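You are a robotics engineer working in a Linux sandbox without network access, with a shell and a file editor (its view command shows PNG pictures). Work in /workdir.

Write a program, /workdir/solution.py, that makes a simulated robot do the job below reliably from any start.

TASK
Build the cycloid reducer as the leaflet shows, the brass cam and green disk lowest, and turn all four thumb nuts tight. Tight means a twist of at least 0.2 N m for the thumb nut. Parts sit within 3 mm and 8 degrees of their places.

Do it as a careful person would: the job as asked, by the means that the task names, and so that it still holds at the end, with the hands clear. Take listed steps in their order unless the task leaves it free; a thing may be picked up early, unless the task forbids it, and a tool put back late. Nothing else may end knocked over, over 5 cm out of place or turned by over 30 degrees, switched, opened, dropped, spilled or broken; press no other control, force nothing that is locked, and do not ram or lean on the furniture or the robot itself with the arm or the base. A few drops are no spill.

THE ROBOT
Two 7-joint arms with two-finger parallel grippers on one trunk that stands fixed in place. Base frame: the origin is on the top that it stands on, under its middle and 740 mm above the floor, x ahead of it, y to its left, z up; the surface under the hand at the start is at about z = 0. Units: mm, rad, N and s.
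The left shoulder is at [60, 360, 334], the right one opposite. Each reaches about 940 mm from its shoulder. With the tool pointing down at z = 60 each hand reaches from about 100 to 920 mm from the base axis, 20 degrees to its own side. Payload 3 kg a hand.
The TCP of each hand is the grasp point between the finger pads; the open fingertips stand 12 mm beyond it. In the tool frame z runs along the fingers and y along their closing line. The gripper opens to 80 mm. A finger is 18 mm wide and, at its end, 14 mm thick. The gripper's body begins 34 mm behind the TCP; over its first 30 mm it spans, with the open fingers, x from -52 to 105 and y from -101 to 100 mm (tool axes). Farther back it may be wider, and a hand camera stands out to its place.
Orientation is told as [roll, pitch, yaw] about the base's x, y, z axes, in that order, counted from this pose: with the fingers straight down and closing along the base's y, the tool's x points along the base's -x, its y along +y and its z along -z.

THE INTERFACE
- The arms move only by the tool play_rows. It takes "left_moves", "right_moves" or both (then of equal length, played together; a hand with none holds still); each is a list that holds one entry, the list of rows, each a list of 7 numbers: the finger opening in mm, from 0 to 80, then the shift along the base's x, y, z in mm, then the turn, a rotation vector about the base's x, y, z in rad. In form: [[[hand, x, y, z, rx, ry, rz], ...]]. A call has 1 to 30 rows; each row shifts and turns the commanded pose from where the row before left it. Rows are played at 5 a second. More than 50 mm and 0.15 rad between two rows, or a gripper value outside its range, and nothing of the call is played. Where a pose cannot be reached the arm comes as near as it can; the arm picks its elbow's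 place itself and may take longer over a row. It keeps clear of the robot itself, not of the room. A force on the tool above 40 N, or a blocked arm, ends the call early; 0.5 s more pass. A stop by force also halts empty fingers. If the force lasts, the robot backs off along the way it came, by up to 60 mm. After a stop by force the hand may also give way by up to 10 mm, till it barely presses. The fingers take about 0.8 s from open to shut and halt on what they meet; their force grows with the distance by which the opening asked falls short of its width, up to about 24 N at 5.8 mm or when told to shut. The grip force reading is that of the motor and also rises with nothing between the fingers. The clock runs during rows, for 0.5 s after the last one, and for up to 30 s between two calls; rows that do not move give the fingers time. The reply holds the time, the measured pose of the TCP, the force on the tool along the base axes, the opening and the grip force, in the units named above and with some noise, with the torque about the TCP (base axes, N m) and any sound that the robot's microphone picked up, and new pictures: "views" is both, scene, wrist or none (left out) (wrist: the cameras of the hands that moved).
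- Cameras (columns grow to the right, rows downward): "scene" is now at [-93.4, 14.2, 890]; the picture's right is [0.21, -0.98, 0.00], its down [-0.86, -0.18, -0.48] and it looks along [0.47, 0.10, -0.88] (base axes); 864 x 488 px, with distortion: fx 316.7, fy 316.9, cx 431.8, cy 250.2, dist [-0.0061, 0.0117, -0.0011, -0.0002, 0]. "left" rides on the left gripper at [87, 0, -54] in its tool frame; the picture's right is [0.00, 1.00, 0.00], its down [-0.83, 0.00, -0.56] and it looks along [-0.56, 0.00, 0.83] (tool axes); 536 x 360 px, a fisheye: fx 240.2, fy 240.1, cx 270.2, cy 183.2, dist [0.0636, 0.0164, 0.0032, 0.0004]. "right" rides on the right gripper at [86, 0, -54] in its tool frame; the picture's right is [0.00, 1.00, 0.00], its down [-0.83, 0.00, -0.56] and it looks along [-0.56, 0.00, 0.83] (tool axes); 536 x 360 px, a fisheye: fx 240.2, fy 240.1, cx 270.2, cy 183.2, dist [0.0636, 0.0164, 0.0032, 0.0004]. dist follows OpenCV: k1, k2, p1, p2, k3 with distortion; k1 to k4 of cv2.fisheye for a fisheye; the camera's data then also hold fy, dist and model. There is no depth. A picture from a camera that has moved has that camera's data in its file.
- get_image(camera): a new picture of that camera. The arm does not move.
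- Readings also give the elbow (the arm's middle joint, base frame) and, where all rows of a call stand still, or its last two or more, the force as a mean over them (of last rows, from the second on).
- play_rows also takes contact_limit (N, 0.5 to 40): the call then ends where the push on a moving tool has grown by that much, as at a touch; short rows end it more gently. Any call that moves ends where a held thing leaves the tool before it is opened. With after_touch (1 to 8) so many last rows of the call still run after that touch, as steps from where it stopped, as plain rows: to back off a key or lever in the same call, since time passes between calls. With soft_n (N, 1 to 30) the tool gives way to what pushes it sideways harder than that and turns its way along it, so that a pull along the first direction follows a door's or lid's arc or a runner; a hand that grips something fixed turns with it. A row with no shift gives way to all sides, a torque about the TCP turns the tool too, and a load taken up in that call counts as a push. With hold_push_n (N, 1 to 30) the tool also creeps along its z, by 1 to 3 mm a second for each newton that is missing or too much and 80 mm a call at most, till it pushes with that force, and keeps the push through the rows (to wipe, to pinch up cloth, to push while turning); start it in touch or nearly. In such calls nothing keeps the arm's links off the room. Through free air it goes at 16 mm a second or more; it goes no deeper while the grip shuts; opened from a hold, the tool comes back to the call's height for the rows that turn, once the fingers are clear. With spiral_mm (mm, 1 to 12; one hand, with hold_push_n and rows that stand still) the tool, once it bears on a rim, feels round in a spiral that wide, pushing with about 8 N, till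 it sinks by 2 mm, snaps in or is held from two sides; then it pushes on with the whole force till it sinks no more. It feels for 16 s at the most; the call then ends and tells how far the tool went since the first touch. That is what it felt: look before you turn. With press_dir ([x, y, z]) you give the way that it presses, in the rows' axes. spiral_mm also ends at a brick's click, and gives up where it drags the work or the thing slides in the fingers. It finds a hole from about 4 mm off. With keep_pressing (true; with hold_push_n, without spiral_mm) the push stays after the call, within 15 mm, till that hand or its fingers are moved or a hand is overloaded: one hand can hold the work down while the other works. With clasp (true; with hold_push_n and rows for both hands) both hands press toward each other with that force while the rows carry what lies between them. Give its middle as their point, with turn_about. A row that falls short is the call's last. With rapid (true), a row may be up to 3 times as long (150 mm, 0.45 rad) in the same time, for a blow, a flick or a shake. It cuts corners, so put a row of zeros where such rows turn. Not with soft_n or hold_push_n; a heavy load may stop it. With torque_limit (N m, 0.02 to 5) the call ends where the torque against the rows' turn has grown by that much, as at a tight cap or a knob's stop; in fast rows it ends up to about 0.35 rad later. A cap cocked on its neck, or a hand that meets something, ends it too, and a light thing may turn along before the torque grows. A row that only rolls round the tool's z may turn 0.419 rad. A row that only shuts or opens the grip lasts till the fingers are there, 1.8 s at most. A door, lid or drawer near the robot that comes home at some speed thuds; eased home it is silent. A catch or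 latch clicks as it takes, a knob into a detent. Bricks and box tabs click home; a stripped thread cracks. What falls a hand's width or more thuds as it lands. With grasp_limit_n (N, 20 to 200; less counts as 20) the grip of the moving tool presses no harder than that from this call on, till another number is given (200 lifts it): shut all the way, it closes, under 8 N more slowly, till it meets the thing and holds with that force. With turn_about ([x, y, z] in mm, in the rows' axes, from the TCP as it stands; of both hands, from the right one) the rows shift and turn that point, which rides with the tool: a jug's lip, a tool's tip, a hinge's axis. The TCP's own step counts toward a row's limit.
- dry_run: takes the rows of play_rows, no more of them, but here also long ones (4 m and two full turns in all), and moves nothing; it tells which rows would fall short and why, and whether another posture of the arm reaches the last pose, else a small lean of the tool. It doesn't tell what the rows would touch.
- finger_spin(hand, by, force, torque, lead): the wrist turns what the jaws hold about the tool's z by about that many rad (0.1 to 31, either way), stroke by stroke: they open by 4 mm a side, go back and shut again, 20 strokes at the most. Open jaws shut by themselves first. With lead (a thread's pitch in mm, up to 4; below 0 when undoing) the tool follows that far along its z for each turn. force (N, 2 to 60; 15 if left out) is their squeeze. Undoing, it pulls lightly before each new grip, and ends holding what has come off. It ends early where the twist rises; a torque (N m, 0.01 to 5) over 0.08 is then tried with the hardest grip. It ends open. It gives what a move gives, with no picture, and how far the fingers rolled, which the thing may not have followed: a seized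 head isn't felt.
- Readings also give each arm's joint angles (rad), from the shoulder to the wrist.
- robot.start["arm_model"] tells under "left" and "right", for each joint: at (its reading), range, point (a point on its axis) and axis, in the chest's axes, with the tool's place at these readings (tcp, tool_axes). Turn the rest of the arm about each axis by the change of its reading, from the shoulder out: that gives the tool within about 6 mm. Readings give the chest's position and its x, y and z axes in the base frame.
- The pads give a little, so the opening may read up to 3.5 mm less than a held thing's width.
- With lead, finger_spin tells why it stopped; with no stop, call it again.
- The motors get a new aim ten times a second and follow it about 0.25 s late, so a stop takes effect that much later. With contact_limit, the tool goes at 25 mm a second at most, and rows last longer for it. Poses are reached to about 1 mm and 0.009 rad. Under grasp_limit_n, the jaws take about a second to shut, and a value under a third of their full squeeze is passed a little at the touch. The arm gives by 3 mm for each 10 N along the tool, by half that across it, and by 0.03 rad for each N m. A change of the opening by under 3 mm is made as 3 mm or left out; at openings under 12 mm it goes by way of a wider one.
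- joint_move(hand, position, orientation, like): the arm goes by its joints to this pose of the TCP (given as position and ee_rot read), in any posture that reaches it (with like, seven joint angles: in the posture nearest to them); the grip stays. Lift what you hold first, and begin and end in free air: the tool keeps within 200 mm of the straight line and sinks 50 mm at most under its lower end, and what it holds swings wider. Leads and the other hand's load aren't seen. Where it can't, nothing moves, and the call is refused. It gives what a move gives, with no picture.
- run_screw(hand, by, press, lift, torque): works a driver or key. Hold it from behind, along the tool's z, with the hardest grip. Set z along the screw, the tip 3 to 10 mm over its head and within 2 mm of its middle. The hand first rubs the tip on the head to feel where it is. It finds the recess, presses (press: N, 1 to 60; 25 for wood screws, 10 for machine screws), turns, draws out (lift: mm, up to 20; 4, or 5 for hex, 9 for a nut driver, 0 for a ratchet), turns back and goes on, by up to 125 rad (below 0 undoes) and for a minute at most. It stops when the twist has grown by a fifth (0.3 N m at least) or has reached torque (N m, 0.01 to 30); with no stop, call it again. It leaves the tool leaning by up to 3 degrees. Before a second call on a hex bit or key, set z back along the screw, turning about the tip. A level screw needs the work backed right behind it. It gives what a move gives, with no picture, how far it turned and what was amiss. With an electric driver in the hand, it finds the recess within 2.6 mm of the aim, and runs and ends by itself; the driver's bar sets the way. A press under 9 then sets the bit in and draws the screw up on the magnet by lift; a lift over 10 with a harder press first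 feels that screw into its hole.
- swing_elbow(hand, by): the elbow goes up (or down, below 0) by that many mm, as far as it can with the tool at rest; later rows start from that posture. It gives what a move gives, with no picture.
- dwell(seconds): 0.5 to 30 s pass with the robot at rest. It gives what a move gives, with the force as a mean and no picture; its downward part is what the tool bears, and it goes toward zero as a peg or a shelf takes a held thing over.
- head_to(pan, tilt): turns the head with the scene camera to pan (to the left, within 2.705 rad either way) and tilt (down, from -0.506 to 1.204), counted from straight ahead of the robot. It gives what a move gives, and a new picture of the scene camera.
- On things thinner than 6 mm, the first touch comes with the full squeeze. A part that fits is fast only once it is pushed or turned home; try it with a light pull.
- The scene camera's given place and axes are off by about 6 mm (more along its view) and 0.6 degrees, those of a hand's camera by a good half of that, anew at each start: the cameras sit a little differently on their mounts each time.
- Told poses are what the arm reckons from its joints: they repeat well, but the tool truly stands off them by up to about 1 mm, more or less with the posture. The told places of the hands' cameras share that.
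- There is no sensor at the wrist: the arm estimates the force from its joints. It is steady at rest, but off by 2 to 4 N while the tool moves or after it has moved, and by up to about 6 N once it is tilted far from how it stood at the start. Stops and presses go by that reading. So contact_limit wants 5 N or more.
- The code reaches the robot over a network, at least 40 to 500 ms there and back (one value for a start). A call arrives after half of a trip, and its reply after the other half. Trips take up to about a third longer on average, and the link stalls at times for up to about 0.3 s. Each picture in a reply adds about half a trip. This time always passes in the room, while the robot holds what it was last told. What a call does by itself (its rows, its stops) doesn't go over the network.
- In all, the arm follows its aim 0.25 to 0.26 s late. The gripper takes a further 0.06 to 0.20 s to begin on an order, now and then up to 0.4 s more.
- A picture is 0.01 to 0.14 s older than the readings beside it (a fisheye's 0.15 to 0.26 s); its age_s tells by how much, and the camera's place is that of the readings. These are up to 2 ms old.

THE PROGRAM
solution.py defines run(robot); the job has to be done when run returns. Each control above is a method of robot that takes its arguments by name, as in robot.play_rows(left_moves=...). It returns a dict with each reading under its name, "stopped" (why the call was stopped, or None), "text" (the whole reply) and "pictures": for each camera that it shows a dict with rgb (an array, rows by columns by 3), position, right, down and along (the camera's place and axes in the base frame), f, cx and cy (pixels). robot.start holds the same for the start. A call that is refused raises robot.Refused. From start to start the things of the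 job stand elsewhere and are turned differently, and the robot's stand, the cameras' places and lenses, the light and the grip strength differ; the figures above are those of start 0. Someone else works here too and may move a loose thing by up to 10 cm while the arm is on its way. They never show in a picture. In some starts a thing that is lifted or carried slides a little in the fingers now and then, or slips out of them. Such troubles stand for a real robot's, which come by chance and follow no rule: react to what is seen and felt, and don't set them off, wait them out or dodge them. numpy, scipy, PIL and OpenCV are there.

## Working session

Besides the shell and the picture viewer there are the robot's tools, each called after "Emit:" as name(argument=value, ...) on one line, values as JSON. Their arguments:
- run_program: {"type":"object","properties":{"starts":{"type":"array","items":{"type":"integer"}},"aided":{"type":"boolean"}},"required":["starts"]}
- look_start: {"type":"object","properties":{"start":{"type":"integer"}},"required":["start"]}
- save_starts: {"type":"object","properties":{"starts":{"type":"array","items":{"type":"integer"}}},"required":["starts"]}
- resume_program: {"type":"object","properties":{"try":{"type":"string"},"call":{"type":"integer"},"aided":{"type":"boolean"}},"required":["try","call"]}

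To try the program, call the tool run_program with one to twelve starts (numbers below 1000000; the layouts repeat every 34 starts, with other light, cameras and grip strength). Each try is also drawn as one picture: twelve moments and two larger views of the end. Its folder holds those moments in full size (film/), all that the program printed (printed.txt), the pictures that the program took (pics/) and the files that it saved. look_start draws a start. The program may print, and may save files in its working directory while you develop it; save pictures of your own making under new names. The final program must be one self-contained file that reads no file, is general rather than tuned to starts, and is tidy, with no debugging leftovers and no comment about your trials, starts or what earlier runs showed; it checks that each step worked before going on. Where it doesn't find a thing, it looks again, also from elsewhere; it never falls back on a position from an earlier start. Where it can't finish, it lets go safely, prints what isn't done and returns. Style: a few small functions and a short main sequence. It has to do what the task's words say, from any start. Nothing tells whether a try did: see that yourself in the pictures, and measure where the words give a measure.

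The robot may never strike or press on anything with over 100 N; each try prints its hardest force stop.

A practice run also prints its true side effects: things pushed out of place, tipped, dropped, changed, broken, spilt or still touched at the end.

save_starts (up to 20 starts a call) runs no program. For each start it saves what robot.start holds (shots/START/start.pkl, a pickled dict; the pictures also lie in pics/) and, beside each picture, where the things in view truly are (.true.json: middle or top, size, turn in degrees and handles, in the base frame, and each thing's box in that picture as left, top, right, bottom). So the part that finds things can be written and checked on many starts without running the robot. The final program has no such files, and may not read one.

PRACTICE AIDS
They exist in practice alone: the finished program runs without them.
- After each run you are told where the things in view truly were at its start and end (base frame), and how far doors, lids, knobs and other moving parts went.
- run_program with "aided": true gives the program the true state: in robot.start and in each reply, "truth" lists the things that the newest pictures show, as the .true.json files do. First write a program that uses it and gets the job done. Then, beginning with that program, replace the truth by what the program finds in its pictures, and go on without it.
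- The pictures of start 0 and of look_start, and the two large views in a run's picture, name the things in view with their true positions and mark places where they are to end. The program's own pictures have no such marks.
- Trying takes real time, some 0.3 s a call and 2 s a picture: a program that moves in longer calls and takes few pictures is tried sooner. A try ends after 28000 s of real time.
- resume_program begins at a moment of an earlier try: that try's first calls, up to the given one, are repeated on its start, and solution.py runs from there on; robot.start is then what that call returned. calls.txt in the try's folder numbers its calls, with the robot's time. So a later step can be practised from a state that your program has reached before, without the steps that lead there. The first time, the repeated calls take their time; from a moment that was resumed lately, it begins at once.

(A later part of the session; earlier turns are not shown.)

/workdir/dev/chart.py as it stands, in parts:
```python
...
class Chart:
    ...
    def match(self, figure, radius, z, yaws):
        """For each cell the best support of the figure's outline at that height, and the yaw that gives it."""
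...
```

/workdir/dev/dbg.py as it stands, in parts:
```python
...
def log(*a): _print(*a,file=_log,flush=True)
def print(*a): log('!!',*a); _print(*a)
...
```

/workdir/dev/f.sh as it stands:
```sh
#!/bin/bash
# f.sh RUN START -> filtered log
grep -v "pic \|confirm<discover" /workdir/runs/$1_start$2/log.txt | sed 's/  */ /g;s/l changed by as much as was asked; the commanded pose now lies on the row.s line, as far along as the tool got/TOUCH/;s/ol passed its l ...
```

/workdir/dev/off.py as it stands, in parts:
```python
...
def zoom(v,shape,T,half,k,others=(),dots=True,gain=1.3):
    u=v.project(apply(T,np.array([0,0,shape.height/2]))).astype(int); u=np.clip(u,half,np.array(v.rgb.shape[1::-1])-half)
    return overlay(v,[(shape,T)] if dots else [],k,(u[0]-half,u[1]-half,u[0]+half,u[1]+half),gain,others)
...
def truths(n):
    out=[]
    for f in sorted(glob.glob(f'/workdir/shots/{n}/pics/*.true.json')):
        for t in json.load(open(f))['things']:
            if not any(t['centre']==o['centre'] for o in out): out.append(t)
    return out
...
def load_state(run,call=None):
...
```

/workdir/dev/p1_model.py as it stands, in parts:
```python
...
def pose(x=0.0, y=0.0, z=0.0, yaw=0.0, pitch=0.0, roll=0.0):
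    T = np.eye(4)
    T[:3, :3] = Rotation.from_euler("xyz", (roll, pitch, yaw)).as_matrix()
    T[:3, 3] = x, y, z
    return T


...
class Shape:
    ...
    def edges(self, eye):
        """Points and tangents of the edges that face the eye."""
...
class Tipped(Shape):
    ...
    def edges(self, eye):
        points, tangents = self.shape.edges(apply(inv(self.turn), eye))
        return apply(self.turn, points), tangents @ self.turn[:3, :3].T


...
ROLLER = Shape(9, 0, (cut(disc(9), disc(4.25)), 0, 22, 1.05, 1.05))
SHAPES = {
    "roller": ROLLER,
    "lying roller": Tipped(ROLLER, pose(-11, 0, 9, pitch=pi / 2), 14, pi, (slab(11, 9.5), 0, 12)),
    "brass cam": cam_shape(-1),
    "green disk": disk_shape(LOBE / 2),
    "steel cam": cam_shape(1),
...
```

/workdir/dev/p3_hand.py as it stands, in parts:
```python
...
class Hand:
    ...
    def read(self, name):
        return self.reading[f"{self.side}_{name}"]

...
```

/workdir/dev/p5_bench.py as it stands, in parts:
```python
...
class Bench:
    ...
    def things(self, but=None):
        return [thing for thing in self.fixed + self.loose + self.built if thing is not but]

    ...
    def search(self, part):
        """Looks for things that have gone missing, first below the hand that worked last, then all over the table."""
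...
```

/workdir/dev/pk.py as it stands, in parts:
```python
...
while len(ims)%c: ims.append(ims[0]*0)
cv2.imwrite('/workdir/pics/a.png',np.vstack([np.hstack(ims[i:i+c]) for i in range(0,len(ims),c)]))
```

```bash
cd /workdir; awk '/> install/{i=1} i&&/pic /{p=$2" "$3} i&&/confirm<discover/{print p, $0}' runs/039_start35/log.txt | sed 's/  */ /g; s/fit confirm<discover//; s/\[[^]]*\] at//' | head -50; ls runs/039_start35/*.pkl; python3 - <<E
exec(open('/workdir/dev/off.py').read())
for t in truths(1): print(t['name'],t['centre'])
E
```

```text
240 left  roller 0.28  [ 254.5 10. 6. ]
247 left  roller 0.18  [ 258.4 7.2 6. ]
247 left  roller 0.13  [211.5 -36.6 6. ]
250 left  roller 0.69  [ 414.6 275.1 0. ]
280 left  roller 0.27  [326.6 402.9 -0. ]
280 left  roller 0.34  [ 220.2 82. 0. ]
290 right  roller 0.48  [326.7 386.9 -0. ]
295 right  roller 0.20  [ 326.6 391.7 0. ]
295 right  roller 0.22  [ 323.6 374.9 0. ]
298 right  roller 0.25  [330.6 401.3 -0. ]
298 right  roller 0.68  [ 133.6 74.1 0. ]
303 right  lying roller 0.56  [ 272.6 159.6 77.8]
307 right  roller 0.64  [295.7 331.7 -0. ]
313 right  roller 0.12  [322.9 408.7 -0. ]
313 right  roller 0.11  [323.4 408.3 -0. ]
317 right  roller 0.37  [ 264.2 525. 0. ]
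332 left  roller 0.29  [ 320. 413.3 0. ]
332 left  roller 0.32  [ 316.6 416.4 9. ]
339 right  roller 0.22  [ 322.7 400.5 0. ]
339 right  roller 0.21  [321.3 397.7 -0. ]
343 right  roller 0.28  [ 330.9 404. 0. ]
343 right  roller 0.61  [ 136.9 51.1 0. ]
348 right  roller 0.17  [204.3 -17.8 6. ]
352 right  lying roller 0.54  [139.8 319.7 -0. ]
runs/039_start35/state_0074.pkl
runs/039_start35/state_0097.pkl
runs/039_start35/state_0122.pkl
runs/039_start35/state_0146.pkl
runs/039_start35/state_0168.pkl
runs/039_start35/state_0193.pkl
runs/039_start35/state_0215.pkl
runs/039_start35/state_0226.pkl
runs/039_start35/state_0273.pkl
runs/039_start35/state_0277.pkl
runs/039_start35/state_0286.pkl
runs/039_start35/state_0295.pkl
runs/039_start35/state_0303.pkl
runs/039_start35/state_0307.pkl
runs/039_start35/state_0313.pkl
runs/039_start35/state_0319.pkl
runs/039_start35/state_0328.pkl
runs/039_start35/state_0339.pkl
runs/039_start35/state_0348.pkl
ring roller [396.0, 163.0, 11.0]
ring roller [40.0, -171.0, 11.0]
ring roller [435.0, -19.0, 11.0]
ring roller [49.0, 62.0, 11.0]
ring roller [425.0, 31.0, 11.0]
ring roller [263.0, 119.0, 19.0]
ring roller [152.0, 90.0, 11.0]
ring roller [191.0, -232.0, 11.0]
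brass cam [260.0, 540.0, 5.0]
lobed disk [30.0, 558.0, 4.0]
steel cam [319.0, 411.0, 5.0]
lobed disk [423.0, 422.0, 4.0]
output flange [351.0, -10.0, 25.0]
ball bearing [460.0, -205.0, 6.0]
spider cover [410.0, 262.0, 4.0]
thumb nut [74.0, -93.0, 6.0]
```

```bash
cd /workdir; cat > dev/t_ph.py <<'E'
exec(open('/workdir/dev/off.py').read())
cases=[('039_start35',226,250,'roller',414.6,275.1,0),('039_start35',277,280,'roller',220.2,82,0),('039_start35',286,290,'roller',326.7,386.9,0),
('039_start35',295,298,'roller',133.6,74.1,0),('039_start35',303,307,'roller',295.7,331.7,0),('039_start35',313,317,'roller',264.2,525,0),('039_start35',339,343,'roller',136.9,51.1,0)]
import os
ims=[]
for run,st,pic,kind,x,y,z in cases:
    B=load_state(run,st); 
    f=[f for f in B.files if abs(int(os.path.basename(f)[:3])-pic)<=0]
    if not f: print('nopic',pic,[os.path.basename(f) for f in B.files][-30:]); continue
    v=B.view(f[0],31)
    T=pose(x,y,z); print(len(v.edges(ROLLER,T,B.things())[0]),len(v.edges(ROLLER,T)[0]),norm(v.pose[:3,3]-T[:3,3]))
    ims.append(zoom(v,ROLLER,T,45,3,B.things()))
while len(ims)%4: ims.append(0*ims[0])
cv2.imwrite('/workdir/pics/a.png',np.vstack([np.hstack(ims[i:i+4]) for i in range(0,len(ims),4)]))
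E
python3 dev/t_ph.py; cat dev/pk.py
```

```text
nopic 250 ['252_right.png', '262_left.png', '264_left.png', '272_right.png', '280_left.png', '284_left.png', '287_left.png', '290_left.png', '296_left.png', '298_left.png', '304_left.png', '309_left.png', '315_left.png', '320_left.png', '323_left.png', '329_right.png', '334_right.png', '339_right.png', '342_right.png', '347_right.png', '352_right.png', '358_right.png', '362_right.png', '372_left.png', '374_left.png', '378_left.png', '386_right.png', '390_right.png', '395_right.png', '399_right.png']
33 33 305.52240441895776
0 0 514.783501429847
0 0 272.14760090957316
nopic 307 ['252_right.png', '262_left.png', '264_left.png', '272_right.png', '280_left.png', '284_left.png', '287_left.png', '290_left.png', '296_left.png', '298_left.png', '304_left.png', '309_left.png', '315_left.png', '320_left.png', '323_left.png', '329_right.png', '334_right.png', '339_right.png', '342_right.png', '347_right.png', '352_right.png', '358_right.png', '362_right.png', '372_left.png', '374_left.png', '378_left.png', '386_right.png', '390_right.png', '395_right.png', '399_right.png']
nopic 317 ['252_right.png', '262_left.png', '264_left.png', '272_right.png', '280_left.png', '284_left.png', '287_left.png', '290_left.png', '296_left.png', '298_left.png', '304_left.png', '309_left.png', '315_left.png', '320_left.png', '323_left.png', '329_right.png', '334_right.png', '339_right.png', '342_right.png', '347_right.png', '352_right.png', '358_right.png', '362_right.png', '372_left.png', '374_left.png', '378_left.png', '386_right.png', '390_right.png', '395_right.png', '399_right.png']
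nopic 343 ['252_right.png', '262_left.png', '264_left.png', '272_right.png', '280_left.png', '284_left.png', '287_left.png', '290_left.png', '296_left.png', '298_left.png', '304_left.png', '309_left.png', '315_left.png', '320_left.png', '323_left.png', '329_right.png', '334_right.png', '339_right.png', '342_right.png', '347_right.png', '352_right.png', '358_right.png', '362_right.png', '372_left.png', '374_left.png', '378_left.png', '386_right.png', '390_right.png', '395_right.png', '399_right.png']
import cv2,glob,sys,numpy as np
# pk.py cols scale x0,y0,x1,y1 RUN_startN:call ...   -> pics/a.png ; call = program call number as in log.txt
c,k=int(sys.argv[1]),float(sys.argv[2]); box=list(map(int,sys.argv[3].split(','))); ims=[]
for a in sys.argv[4:]:
    run,calls=a.split(':'); d=f'/workdir/runs/{run}'
    L=[l.split()[1] for l in open(d+'/log.txt') if l.startswith('    pic ')]
    fs=[f for f in sorted(glob.glob(d+'/pics/*.png')) if '/000_' not in f]
    for n in calls.split(','):
        f=fs[L.index(n)]; print(n,f)
        i=cv2.resize(np.clip(cv2.imread(f)[box[1]:box[3],box[0]:box[2]]*1.3,0,255).astype('uint8'),None,fx=k,fy=k,interpolation=cv2.INTER_CUBIC)
        cv2.putText(i,f'{run}:{n}',(5,15),0,.5,(0,255,255),1); ims.append(i)
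while len(ims)%c: ims.append(ims[0]*0)
cv2.imwrite('/workdir/pics/a.png',np.vstack([np.hstack(ims[i:i+c]) for i in range(0,len(ims),c)]))
```

```bash
cd /workdir; cat >> dev/off.py <<'E'
def view_at(run,call):
    # the view of the program's call number, with the state of the step that it belongs to
    d=f'/workdir/runs/{run}'; st=max(int(f[-8:-4]) for f in glob.glob(d+'/state_*.pkl') if int(f[-8:-4])<call)
    B=load_state(run,st); L=[]; w={'l':80,'r':80}
    import re
    for l in open(d+'/log.txt'):
        m=re.search(r' ([lr]) \[.* w ([\d.]+) ',l)
        if m: w[m[1]]=float(m[2])
        if l.startswith('    pic '): L.append((int(l.split()[1]),w[l.split()[2][0]]))
    k=[c for c,_ in L].index(call)
    return B,B.view(B.files[k],L[k][1])
E
cat > dev/t_ph.py <<'E'
exec(open('/workdir/dev/off.py').read())
cases=[('039_start35',250,'roller',414.6,275.1,0),('039_start35',280,'roller',220.2,82,0),('039_start35',290,'roller',326.7,386.9,0),
('039_start35',298,'roller',133.6,74.1,0),('039_start35',307,'roller',295.7,331.7,0),('039_start35',317,'roller',264.2,525,0),('039_start35',343,'roller',136.9,51.1,0),('039_start35',303,'lying roller',272.6,159.6,78),('039_start35',352,'lying roller',139.8,319.7,0)]
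ims=[]
for run,pic,kind,x,y,z in cases:
    B,v=view_at(run,pic); S=SHAPES[kind]
    T=pose(x,y,z); print(len(v.edges(S,T,B.things())[0]),len(v.edges(S,T)[0]),norm(v.pose[:3,3]-T[:3,3]))
    ims.append(zoom(v,S,T,45,3,B.things()))
while len(ims)%5: ims.append(0*ims[0])
cv2.imwrite('/workdir/pics/a.png',np.vstack([np.hstack(ims[i:i+5]) for i in range(0,len(ims),5)]))
E
python3 dev/t_ph.py
```

```text
107 196 493.3570248045427
98 207 343.1452251685098
196 196 447.5155529566049
96 196 439.9136679197663
118 200 335.7511410766407
199 199 399.60861966569746
81 190 463.32663663032554
73 175 231.3309348039618
78 195 403.27421291946706
```

View /workdir/pics/a.png

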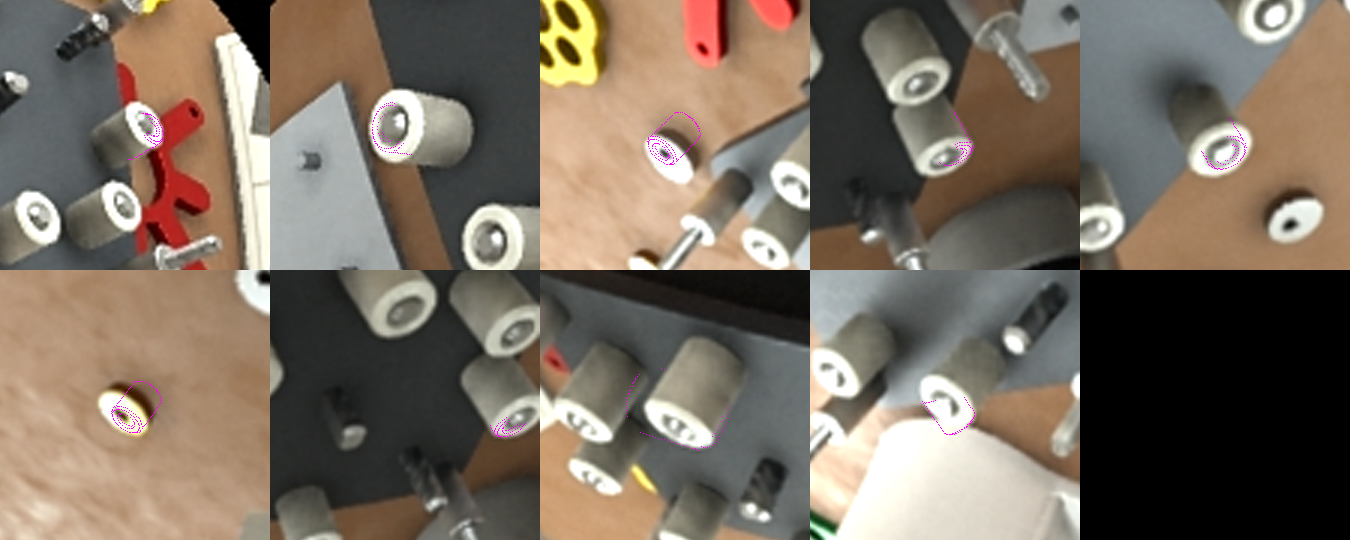

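```bash
cd /workdir; for s in 59 6 5; do echo "== $s"; grep -B9 -A1 "not quite" runs/039_start$s/log.txt | sed 's/  */ /g' | cut -c1-180; done
```

```text
== 59
 feel_to [-0.2 0. 0.4 -0.1 0. -0.3] l [459.1 -50.1 17.4] F [ 0. 0.2 1.4] w 29.0 el 76 
 < install cpu 64
 > install ROLLER call 308
 joint_move left [0.799, 0.501, 0.0, 2.194, -0.578, 0.363, 1.492] None
 > grasp left roller [430.5 98.8 -0. ] polar [453.2 -35. 21.9 -43.7 -14.3 -0.3] call 311
 pic 314 left
 fit confirm<notice roller 0.10 [ 0.9 1.3 0. -0. 0. -0. ] at [ 427.2 95.1 0. ]
 fit confirm<discover roller 0.25 [ 0.2 0.2 -0. 0. 0. -0. ] at [468.7 -27.7 -0. ]
 fit confirm<discover roller 0.23 [-0.2 -0.5 0. 0. 0. -0. ] at [465.8 -10.4 0. ]
!! Trying again: the roller is not quite where it was.
 > install ROLLER call 314
 joint_move left [0.506, 0.15, 0.023, 2.515, 0.48, 0.55, -2.049] None
 pic 318 left
 fit confirm<discover roller 0.45 [-0.5 1.7 -0. -0. 0. 0. ] at [ 311.5 -123.4 6. ]
 > grasp left roller [ 311.5 -123.4 6. ] polar [544.7 -62.5 26. -38.7 -0. -0. ] call 320
 pic 323 left
 fit confirm<notice roller 0.14 [ 0. -0.7 0. -0. -0. -0. ] at [ 313.8 -119.8 6. ]
 fit confirm<discover lying roller 0.66 [ 0.4 0.2 -0. -0. 0. 0.5] at [ 316.4 -155.1 6. ]
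!! Trying again: the roller is not quite where it was.
 > install ROLLER call 323
--
 > put_aside call 336
 feel_to [ 0. -0.2 0.7 -0. -0. -0.1] l [ 380.8 208.4 16.5] F [-1.3 1.4 1.2] w 22.0 el 25 l changed by as much as was asked; the commanded pose now lies on the row's line, as far al
 > install ROLLER call 342
 joint_move left [0.454, 0.143, -0.01, 2.847, 0.003, 0.152, -0.67] None
 reaches NO choose [ 384.3 211.9 16.5] fall short: row 16 (row 16: the arm is stretched; short by 13.0 mm and 0.017 rad; another posture of the arm reaches the r [ 499.3 -359.9 560
 reaches NO choose [ 265.8 5.4 94.3] fall short: row 11, 12, 13, 14 (row 11: joint 5, 7 at its end (1 is at the shoulder); short by 40.0 mm and 0.087 rad; an r [ 499.3 -359.9 560. 
 > grasp right lying roller [ 380. 209.8 0. ] polar [656.1 60.5 13.5 -79.3 -0. 0. ] call 348
 pic 351 right
 fit confirm<notice lying roller 0.41 [-0.2 -0.2 -0. 0. -0. 0.1] at [376.3 212.3 -0. ]
!! Trying again: the lying roller is not quite where it was.
 > install ROLLER call 351
== 6
 feel_to [-0.4 -0.5 -0.7 -0.3 0.5 -0.2] l [ 297.8 19.5 108.5] F [ 0.6 1.3 -0.1] w 35.4 el 9 
 pic 300 left
 best_of check_seat green disk [0]/9
 fit check_seat green disk 0.98 [-0.4 0.6 -0.4 -0.4 -0.1 -0.5] at [ 311.1 47.7 77.5]
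 > install STEEL CAM call 300
 joint_move left [0.859, -0.052, 0.099, 2.679, 0.047, 0.515, -2.646] None
 > grasp right steel cam [149.5 69.1 -0. ] polar [ 438.4 78.2 14.5 -113.8 0. -0. ] call 305
 pic 308 right
 fit confirm<notice steel cam 0.45 [-0.7 0.3 -0. 0. 0. 1.6] at [150.1 68.6 -0. ]
!! Trying again: the steel cam is not quite where it was.
 > install STEEL CAM call 308
--
 fit true_seat BASE 0.81 [-0.2 0.4 0.2 0.1 -0. -0. ] at [ 310. 50.9 0.2]
 feel_to [ 0.1 0.6 0.1 -0. -0. -0. ] l [ 323.2 82.1 111.1] F [ 2. 2. 1.8] w 35.6 el 1 
 pic 373 left
 best_of check_seat yellow disk [0]/6
 fit check_seat yellow disk 0.96 [ 0.3 0.8 -0.5 -0.8 0.3 0. ] at [ 309.3 54.3 86.7]
 > install FLANGE call 373
 joint_move left [0.775, -0.14, 0.038, 2.772, 0.016, 0.52, 0.36] None
 > grasp left flange [450.9 -17.1 -0.1] polar [543.2 -44. 43.4 31.3 -0. 0. ] call 376
 pic 379 left
!! Trying again: the flange is not quite where it was.
 > install FLANGE call 379
== 5
 fit inspect steel cam 0.55 [ 0. -0.1 0. -0. 0.4 -0.2] at [-2.3 -0.1 19.8]
 > put_aside call 353
 feel_to [ 0.3 -0.7 1.1 0.2 0. -0.3] r [ 402.6 -222.2 16.9] F [ 1.4 -0.2 6.1] w 29.2 el 100 
 > install STEEL CAM call 359
 joint_move right [0.251, 0.206, 0.01, 2.683, 1.21, 0.557, -2.646] None
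 > grasp right steel cam [ 400. -209.9 0. ] polar [371.6 23.8 14.5 -79.3 -0. 0. ] call 362
 pic 365 right
 fit confirm<notice steel cam 0.29 [-0.3 0.6 0. -0. -0. -1.3] at [ 401. -214.8 0. ]
 fit confirm<discover steel cam 0.81 [ 1.1 1.5 -0. 0. 0. 2. ] at [ 402.4 -222.4 -0. ]
!! Trying again: the steel cam is not quite where it was.
 > install STEEL CAM call 365
```

```bash
cd /workdir; python3 - <<'E'
import glob,re,collections
M=collections.defaultdict(list)
for d in sorted(glob.glob('runs/03[79]_start*')):
    L=open(d+'/log.txt').read().split('\n'); prev=''
    for i,l in enumerate(L):
        m=re.match(r'\s+fit inspect ([a-z ]+) ([\d.]+) \[(.*?)\]',l)
        if m and 'pic' in L[i-1]:
            M[m[1]].append(float(m[2]))
            ch=[float(x) for x in m[3].split()]
            if float(m[2])<.45 or max(map(abs,ch[:3]))>1.8 or max(map(abs,ch[3:5]))>1.5: print(d[5:],L[i-1].strip(),re.sub(' +',' ',l),'|',re.sub(' +',' ',L[i+1])[:90])
for k,v in M.items(): v=sorted(v); print(k,len(v),v[0],v[len(v)//10],v[len(v)//2],v[-1])
E
```

```text
037_start0 pic 77 left  fit inspect roller 0.60 [-1.6 -0.2 -0.1 -0.3 2. 0. ] at [ 9.6 -0.2 19.9] |  fit inspect roller 0.59 [ 0.3 -0.2 0. 0.1 -0.9 0. ] at [14.3 -0.4 17. ]
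037_start0 pic 81 left  fit inspect roller 0.62 [-0.1 -0. -0. -0.1 1.8 0. ] at [ 9.7 -0.2 19.9] |  fit inspect roller 0.58 [-0.6 0.1 0.2 0.3 -0. 0. ] at [10.1 -0.1 19.9]
037_start0 pic 368 right  fit inspect yellow disk 0.85 [ 0.2 -3.2 -0.6 -0.3 0.2 3.4] at [ 3.5 -30.9 16.7] |  > put_aside call 368
037_start13 pic 108 left  fit inspect roller 0.23 [-0.2 0.5 -0.1 -0.1 -0.1 -0. ] at [ 0.1 -0.2 20.9] |  fit inspect roller 0.93 [-1. -0. 0.4 0.1 0. -0. ] at [-4.9 -0.2 29.5]
037_start8 pic 77 left  fit inspect roller 0.59 [-1.3 -0.4 -0. -0.3 2.2 -0. ] at [ 9.7 0.1 21.8] |  fit inspect roller 0.72 [-0.5 -0.2 0.1 0.2 -0.2 0. ] at [11.2 -0. 20.9]
037_start8 pic 472 right  fit inspect roller 0.43 [-0.2 0.3 -0. 0.5 -0.3 0. ] at [-13.9 -0.8 21.3] |  fit inspect roller 0.49 [-0.2 0.1 -0. 0.1 -0.2 0. ] at [-13.8 -0.7 21.5]
039_start15 pic 148 left  fit inspect roller 0.57 [ 0.3 0.2 -0.3 -0.3 2.5 0. ] at [ 8.1 1.3 20.2] |  fit inspect roller 0.60 [-0.9 0. 0.4 -0.1 0.3 0. ] at [ 7.7 1.3 20.4]
039_start15 pic 343 right  fit inspect steel cam 0.43 [ 0.5 -0.1 0.6 -0. -1.2 0. ] at [ 5.3 0.1 17. ] |  fit inspect steel cam 0.56 [ 0.4 -0.5 0.2 0.3 -0.3 -0.1] at [16.9 -0.5 20.6]
039_start15 pic 391 right  fit inspect yellow disk 0.30 [-0.2 -0.4 -0.3 -0.4 0.9 0.4] at [ 0.5 31.2 17.5] |  fit inspect yellow disk 0.83 [ 0.1 -1.3 0.4 -2.3 -0.8 2.8] at [-0.1 31.1 20.2]
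039_start2 pic 138 left  fit inspect roller 0.39 [ 0.1 -0.2 0.1 0.3 0.4 -0. ] at [-0.4 -0.6 20.3] |  fit inspect roller 0.67 [-1.1 0.8 0.3 0. 1.1 0. ] at [-0.3 0.1 22.8]
039_start2 pic 268 right  fit inspect roller 0.28 [-1. -0.6 0.2 -0.2 0.1 -0. ] at [12.3 -0.5 10.1] |  fit inspect roller 0.22 [-0.3 0.1 0. 0.1 -0.3 0. ] at [ 9.9 -0.3 10.4]
039_start20 pic 95 left  fit inspect roller 0.66 [-0.1 0.1 -0.3 -0.1 2.2 -0. ] at [ 9.5 -0.1 21. ] |  fit inspect roller 0.53 [-0.8 -0.2 0.4 -0. -0.1 0. ] at [ 8.1 -0.3 21.7]
039_start3 pic 306 right  fit inspect green disk 0.26 [-0. -0. -0.3 -0.4 -0.6 -0.4] at [ 6.9 30. 17.4] |  fit inspect green disk 0.46 [-0. 0.4 -0. -0.6 0.3 -0.7] at [ 1.8 29.9 25.4]
039_start3 pic 318 right  fit inspect green disk 0.24 [ 0.6 0. -0.1 -0.1 -0.3 -0.8] at [ 2. 29.1 25.3] |  fit inspect green disk 0.38 [-0.7 -1.2 -0.1 -0.2 0.3 -1.1] at [ 5.2 30.2 34.5]
039_start3 pic 322 right  fit inspect green disk 0.41 [-0.7 -0.2 0.4 -0.1 1.9 -0.7] at [ 4.8 30.9 34.3] |  fit inspect green disk 0.84 [ 0.6 -0.9 -0.4 -0.3 0.9 0. ] at [ 2.9 30.8 23.9]
039_start44 pic 276 right  fit inspect roller 0.42 [ 0.2 0. -0.1 0.2 0.1 0. ] at [ 3.6 -0.2 19.1] |  fit inspect roller 0.55 [-0.8 -0.2 -0.2 -0. 1.1 0. ] at [16.2 -0.5 13.2]
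039_start5 pic 353 right  fit inspect steel cam 0.32 [ 0.3 -0.2 0.1 0.5 0.3 0. ] at [ 5.2 -0.1 17. ] |  fit inspect steel cam 0.52 [-0.1 0.1 0.2 0.9 -1.2 0.1] at [-2.3 -0.1 19.9]
039_start5 pic 486 left  fit inspect bearing 0.33 [ 0.2 -0.1 0.1 -0.1 -1.1 0. ] at [ 1.4 -0.1 18.4] |  fit inspect bearing 0.84 [-1.2 0. 1. 0.2 0.7 -0. ] at [-1.8 -0. 19.1]
039_start59 pic 89 right  fit inspect roller 0.37 [ 0.6 0.2 -0.2 0. 0.2 0. ] at [ 8.6 0.4 15.3] |  fit inspect roller 0.56 [ 0.6 -0.3 0.2 0.2 -0.3 0. ] at [ 2.9 0.1 19.2]
039_start59 pic 388 right  fit inspect brass cam 0.44 [-0.3 0.1 -0.3 0.3 0.4 1.5] at [-6.8 -0.2 15.5] |  fit inspect brass cam 0.51 [ 0.2 0.3 0.1 0.3 -0.3 -0.4] at [-9.3 0.1 15.8]
039_start6 pic 128 left  fit inspect roller 0.69 [ 0.1 -0.1 -0.2 0.4 3.3 0. ] at [ 8.4 0.3 21. ] |  fit inspect roller 0.62 [-0.7 -0. 0.4 0. -0.3 -0. ] at [ 8.9 0.3 20.9]
roller 274 0.23 0.6 0.85 0.99
brass cam 29 0.44 0.67 0.87 0.96
green disk 20 0.24 0.41 0.71 0.85
steel cam 22 0.32 0.62 0.86 0.98
yellow disk 18 0.3 0.71 0.77 0.88
flange 15 0.73 0.75 0.82 0.87
bearing 15 0.33 0.55 0.68 0.85
nut 49 0.64 0.83 0.92 1.0
cover 12 0.87 0.89 0.96 0.98
```

```bash
cd /workdir; dev/f.sh 039 20 | awk '/grasp.*lying/{i=1} i' | head -60 | cut -c1-170; echo; dev/f.sh 039 44 | awk '/grasp.*lying/{i=1} i' | head -40 | cut -c1-170
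```

```text
 > grasp left lying roller [ 228.6 -384.7 -0. ] polar [764.2 -77.4 15.6 -29.1 -16.5 -4.7] call 252
 feel_to [ 0.2 -0.2 -0.3 -0.1 0.2 -0. ] l [ 233.2 -383.8 49.2] F [ 1.4 -0.3 1. ] w 30.9 el 64 
 fit confirm<close_in lying roller 0.80 [-0.4 0.4 0. -0. -0. 0.4] at [ 229.8 -385.7 -0. ]
 fit confirm<close_in lying roller 0.66 [-0.1 -0.1 -0. -0. -0. -0.2] at [ 228.9 -386.1 -0. ]
 feel_to [ 0.4 -0.1 -0.3 -0.1 0.2 -0.2] l [ 227.4 -387.2 25.3] F [ 2. 0.2 -0.9] w 30.9 el 61 
 feel_to [ 0.3 -0.3 0.1 -0.1 0.2 -0.2] l [ 227.3 -387.4 15.7] F [ 1.4 1.1 0.6] w 30.9 el 60 
 grip l [ 227.4 -387.4 15.8] F [ 1.4 1.1 0.7] w 16.9 el 60 
 fit inspect roller 0.66 [ 0.5 0.4 0.1 -0. -0.4 0. ] at [14.4 -0. 3.2]
 fit inspect roller 0.72 [ 0.1 0.1 -0. -0. -0.2 -0. ] at [ 12.6 0. 4.5]
 > put_aside call 263
 feel_to [ 0.5 -0.4 0.7 -0.2 0. 0.2] l [200.1 -11.9 16. ] F [ 0.7 1.6 -0.3] w 16.9 el 126 TOUCH
 > install ROLLER call 271
 joint_move left [0.826, 0.337, 0.038, 2.705, -1.204, -0.246, 0.291] None
 reaches NO choose [ 267. -104.6 95.1] fall short: row 3, 4, 5, 6, 7, 8, 9, 10, 11 (row 3: joint 6 at its end (1 is at the shoulder); short by 14.0 mm and 0.15 l [201.5 -
 > grasp left lying roller [200. -9.7 0. ] polar [397.9 -69.5 13.5 12.3 -0. 0. ] call 275
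 feel_to [-0.4 -0.1 0.6 0. -0. 0.2] l [196.1 -14.3 49.1] F [-0.4 1.7 -1.2] w 30.9 el 122 
 fit confirm<close_in lying roller 0.85 [-0.3 0. 0. -0. -0. -0.2] at [197.4 -10. 0. ]
 fit confirm<close_in lying roller 0.63 [-0. -0. 0. -0. -0. 0.2] at [197.2 -11. 0. ]
 feel_to [-0.3 -0.1 0.2 0. -0. 0.3] l [196.3 -14. 23.7] F [-0.8 0.7 -0.2] w 30.9 el 132 
 feel_to [ 0.3 -0.1 0.4 0. -0. 0.2] l [196.9 -14. 13.9] F [ 0. 0.8 -0.2] w 30.9 el 135 
 grip l [196.9 -13.9 13.9] F [ 0.1 0.8 -0.1] w 16.8 el 135 
 fit inspect roller 0.58 [ 0.8 0.2 -0.3 0.1 -0. -0. ] at [14.3 -0.1 5.7]
 fit inspect roller 0.73 [ 0.6 0. -0.1 0.2 -0.7 -0. ] at [14.7 -0. 5.5]
 > put_aside call 286
 joint_move left [1.223, 0.257, -0.002, 2.705, 0.005, 0.178, -0.567] None
 feel_to [-0.2 -0.1 0. 0.1 -0.3 -0. ] l [199.2 -13.1 14.1] F [ 0.3 0.6 0.2] w 16.8 el 4 
 > install ROLLER call 293
 reaches NO choose [ 267. -104.6 95.1] fall short: row 9, 10, 13 (row 9: joint 5, 7 at its end (1 is at the shoulder); short by 5.0 mm and 0.07 rad; another po l [199.5 -
 > grasp left lying roller [200. -9.7 0. ] polar [397.9 -69.5 13.5 12.3 -0. 0. ] call 296
 feel_to [-0.6 -0.3 0.2 0.1 -0.1 0.1] l [196.9 -12.8 48.7] F [ 0.2 1.4 0.3] w 30.8 el 5 
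 fit confirm<close_in lying roller 0.84 [ 0.1 0.1 0. -0. -0. -0.4] at [198.4 -8.7 0. ]
 fit confirm<close_in lying roller 0.73 [ 0.3 0. -0. -0. -0. 0.2] at [198.4 -9. 0. ]
 feel_to [-0.2 -0.4 -0.1 0.2 -0.2 -0.2] l [197.5 -12.3 23.4] F [-1.2 1.3 -0.6] w 30.8 el 6 
 feel_to [-0.1 -0.3 0.2 0.2 -0.2 -0.2] l [197.6 -12.2 13.7] F [-0.4 1.6 -1. ] w 30.8 el 5 
 grip l [197.6 -12.1 13.7] F [-0.3 1.6 -1.1] w 16.6 el 5 
 fit inspect roller 0.83 [-0.2 -0.1 -0.2 0.1 -0. 0. ] at [14.4 -0. 4.6]
 > put_aside call 307
 feel_to [ 0.7 0.4 0.3 0.2 -0.2 -0. ] l [200. -12.6 12.9] F [ 0.6 1.6 0.7] w 16.6 el 6 TOUCH
 > install ROLLER call 313
 reaches NO choose [ 267. -104.6 95.1] fall short: row 9, 10, 13 (row 9: joint 5, 7 at its end (1 is at the shoulder); short by 3.0 mm and 0.052 rad; another p l [199.5 -
 > grasp left lying roller [200. -9.7 0. ] polar [397.9 -69.5 13.5 12.3 -0. 0. ] call 316
 feel_to [-0. 0.6 0.4 0.3 -0.2 0.1] l [201.3 -13.2 48.9] F [-1.2 1.7 -0.8] w 30.6 el 9 
 fit confirm<close_in lying roller 0.84 [-0.5 0.2 0. -0. -0. 0.6] at [202.4 -10.4 0. ]
 fit confirm<close_in lying roller 0.77 [ 0.2 -0.1 -0. -0. -0. 0.1] at [202.3 -10.5 0. ]
 feel_to [ 0.1 -0.1 0.3 0.3 -0.2 -0.1] l [201.7 -13.5 23.8] F [ 0.3 1.5 -0.6] w 30.6 el 9 
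 feel_to [ 0.3 0.2 0. 0.3 -0.2 -0.1] l [201.9 -13.2 13.5] F [ 0.2 1. -0.6] w 30.6 el 10 
 grip l [201.8 -13.1 13.5] F [ 0.1 0.8 -0.6] w 16.7 el 10 
 fit inspect roller 0.60 [ 0.8 0. -0.2 0.1 -0.2 -0. ] at [13.8 -0.1 5.4]
 fit inspect roller 0.77 [ 0.6 0. -0.3 0.1 0.2 -0. ] at [13.2 -0.1 6. ]
 > put_aside call 327
 feel_to [-0. -0.1 0. 0.3 -0.2 -0.2] l [199.6 -11.9 14. ] F [ 0.2 1.1 -0.4] w 16.7 el 10 
 > install ROLLER call 333
 reaches NO choose [ 267. -104.6 95.1] fall short: row 9, 10, 13 (row 9: joint 5, 7 at its end (1 is at the shoulder); short by 3.0 mm and 0.052 rad; another p l [199.9 -
 > grasp left lying roller [200. -9.7 0. ] polar [397.9 -69.5 13.5 12.3 -0. 0. ] call 336
 feel_to [ 0.1 -0.2 0.5 0.3 -0.1 0.1] l [200. -13.2 49. ] F [ 1. 0.6 -0.4] w 30.7 el 7 
 fit confirm<close_in lying roller 0.82 [ 0.1 -0.5 0. -0. -0. -0.9] at [201.2 -9.3 0. ]
 fit confirm<close_in lying roller 0.63 [-0.4 -0.2 -0. 0. -0. 0.8] at [200.8 -9.9 -0. ]
 feel_to [ 0.7 -0.7 0. 0.3 -0.1 0.2] l [200.9 -13.5 23.5] F [ 1.2 1.2 -0.3] w 30.7 el 7 
 feel_to [ 0.3 0.1 0.5 0.3 -0.1 0.2] l [200.5 -12.7 14. ] F [ 0.4 1.1 -0.8] w 30.7 el 7 
 grip l [200.6 -12.7 13.9] F [ 0.4 1.2 -0.9] w 16.7 el 7 

 > grasp right lying roller [ 188.2 -361.1 0. ] polar [149.6 -7.6 19.2 -3.4 -32. 36. ] call 261
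 feel_to [-0.5 0.7 0.6 0.1 -0.1 0.2] r [ 223. -369.3 46.5] F [ 0.3 1.7 0.4] w 80.0 el 42 
 fit confirm<close_in lying roller 0.52 [ 0.1 -0. 0. -0. 0. 0.7] at [ 187.7 -361.8 0. ]
 fit confirm<close_in lying roller 0.61 [ 0. -0.1 0. -0. -0. -0.2] at [ 187.8 -361.9 0. ]
 feel_to [-0.5 0.4 0.3 0.1 -0.1 0.2] r [ 207.9 -380. 29.5] F [ 1.1 0.3 -0.5] w 80.0 el 54 
 feel_to [-0.5 0.1 0.4 0.1 -0.1 0.2] r [ 207.9 -380.3 19.6] F [-0.5 1.6 -0.4] w 80.0 el 60 
 grip r [ 207.9 -380.3 19.5] F [-0.6 1.6 -0.4] w 17.1 el 60 
 fit inspect roller 0.66 [-0.6 0.1 0.3 -0.4 -1.1 -0. ] at [ 3.7 -0.3 18.9]
 fit inspect roller 0.39 [ 1.3 0.2 0.4 -0. -0.2 -0. ] at [ 8.5 -0.1 15.5]
 fit inspect roller 0.42 [ 0.2 0. -0.1 0.2 0.1 0. ] at [ 3.6 -0.2 19.1]
 fit inspect roller 0.55 [-0.8 -0.2 -0.2 -0. 1.1 0. ] at [16.2 -0.5 13.2]
 > put_aside call 276
 feel_to [-0.1 0.3 12. 0.1 0. 0.3] r [ 407.8 -114.1 19. ] F [ 0.7 -0.7 -0.9] w 17.1 el 2 TOUCH
!! Trying again: the spot is not free.
 > install ROLLER call 281
 > put_aside call 281
 feel_to [ 0.2 0. 11.5 0. -0.1 0.3] r [ 408.7 -125.4 18.5] F [ 1.8 -3.6 -0.8] w 17.1 el 27 TOUCH
!! Trying again: the spot is not free.
 > install ROLLER call 285
 > put_aside call 285
 feel_to [ 0.5 -0.1 11.4 -0.2 -0.3 0.2] r [ 407.1 -127.8 18.4] F [ 1.5 -1. 0.8] w 17.1 el 32 TOUCH
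!! Trying again: the spot is not free.
 > install ROLLER call 289
 > put_aside call 289
 feel_to [-0.3 -0.2 11.5 0.1 -0.1 0.2] r [ 403.9 -129.5 18.5] F [ 1.8 -1.8 0. ] w 17.1 el 39 TOUCH
!! Trying again: the spot is not free.
 > install ROLLER call 293
 > put_aside call 293
 feel_to [ 0.2 0.8 11.4 0.3 -0. 0.2] r [ 408.1 -113.6 18.4] F [-0.4 0.6 0.9] w 17.1 el 7 TOUCH
!! Trying again: the spot is not free.
 > install ROLLER call 297
 > put_aside call 297
 feel_to [-0.1 0. 11.5 0.1 -0.1 0.4] r [ 408.4 -125.4 18.5] F [ 2.1 -3.2 -2.1] w 17.1 el 24 TOUCH
!! Trying again: the spot is not free.
 > install ROLLER call 301
 > put_aside call 301
 feel_to [ 0.5 0.2 11.5 -0. -0. 0.2] r [ 407.1 -127.5 18.5] F [ 1.1 -2. 0.7] w 17.1 el 29 TOUCH
!! Trying again: the spot is not free.
 > install ROLLER call 305
 > put_aside call 305
```

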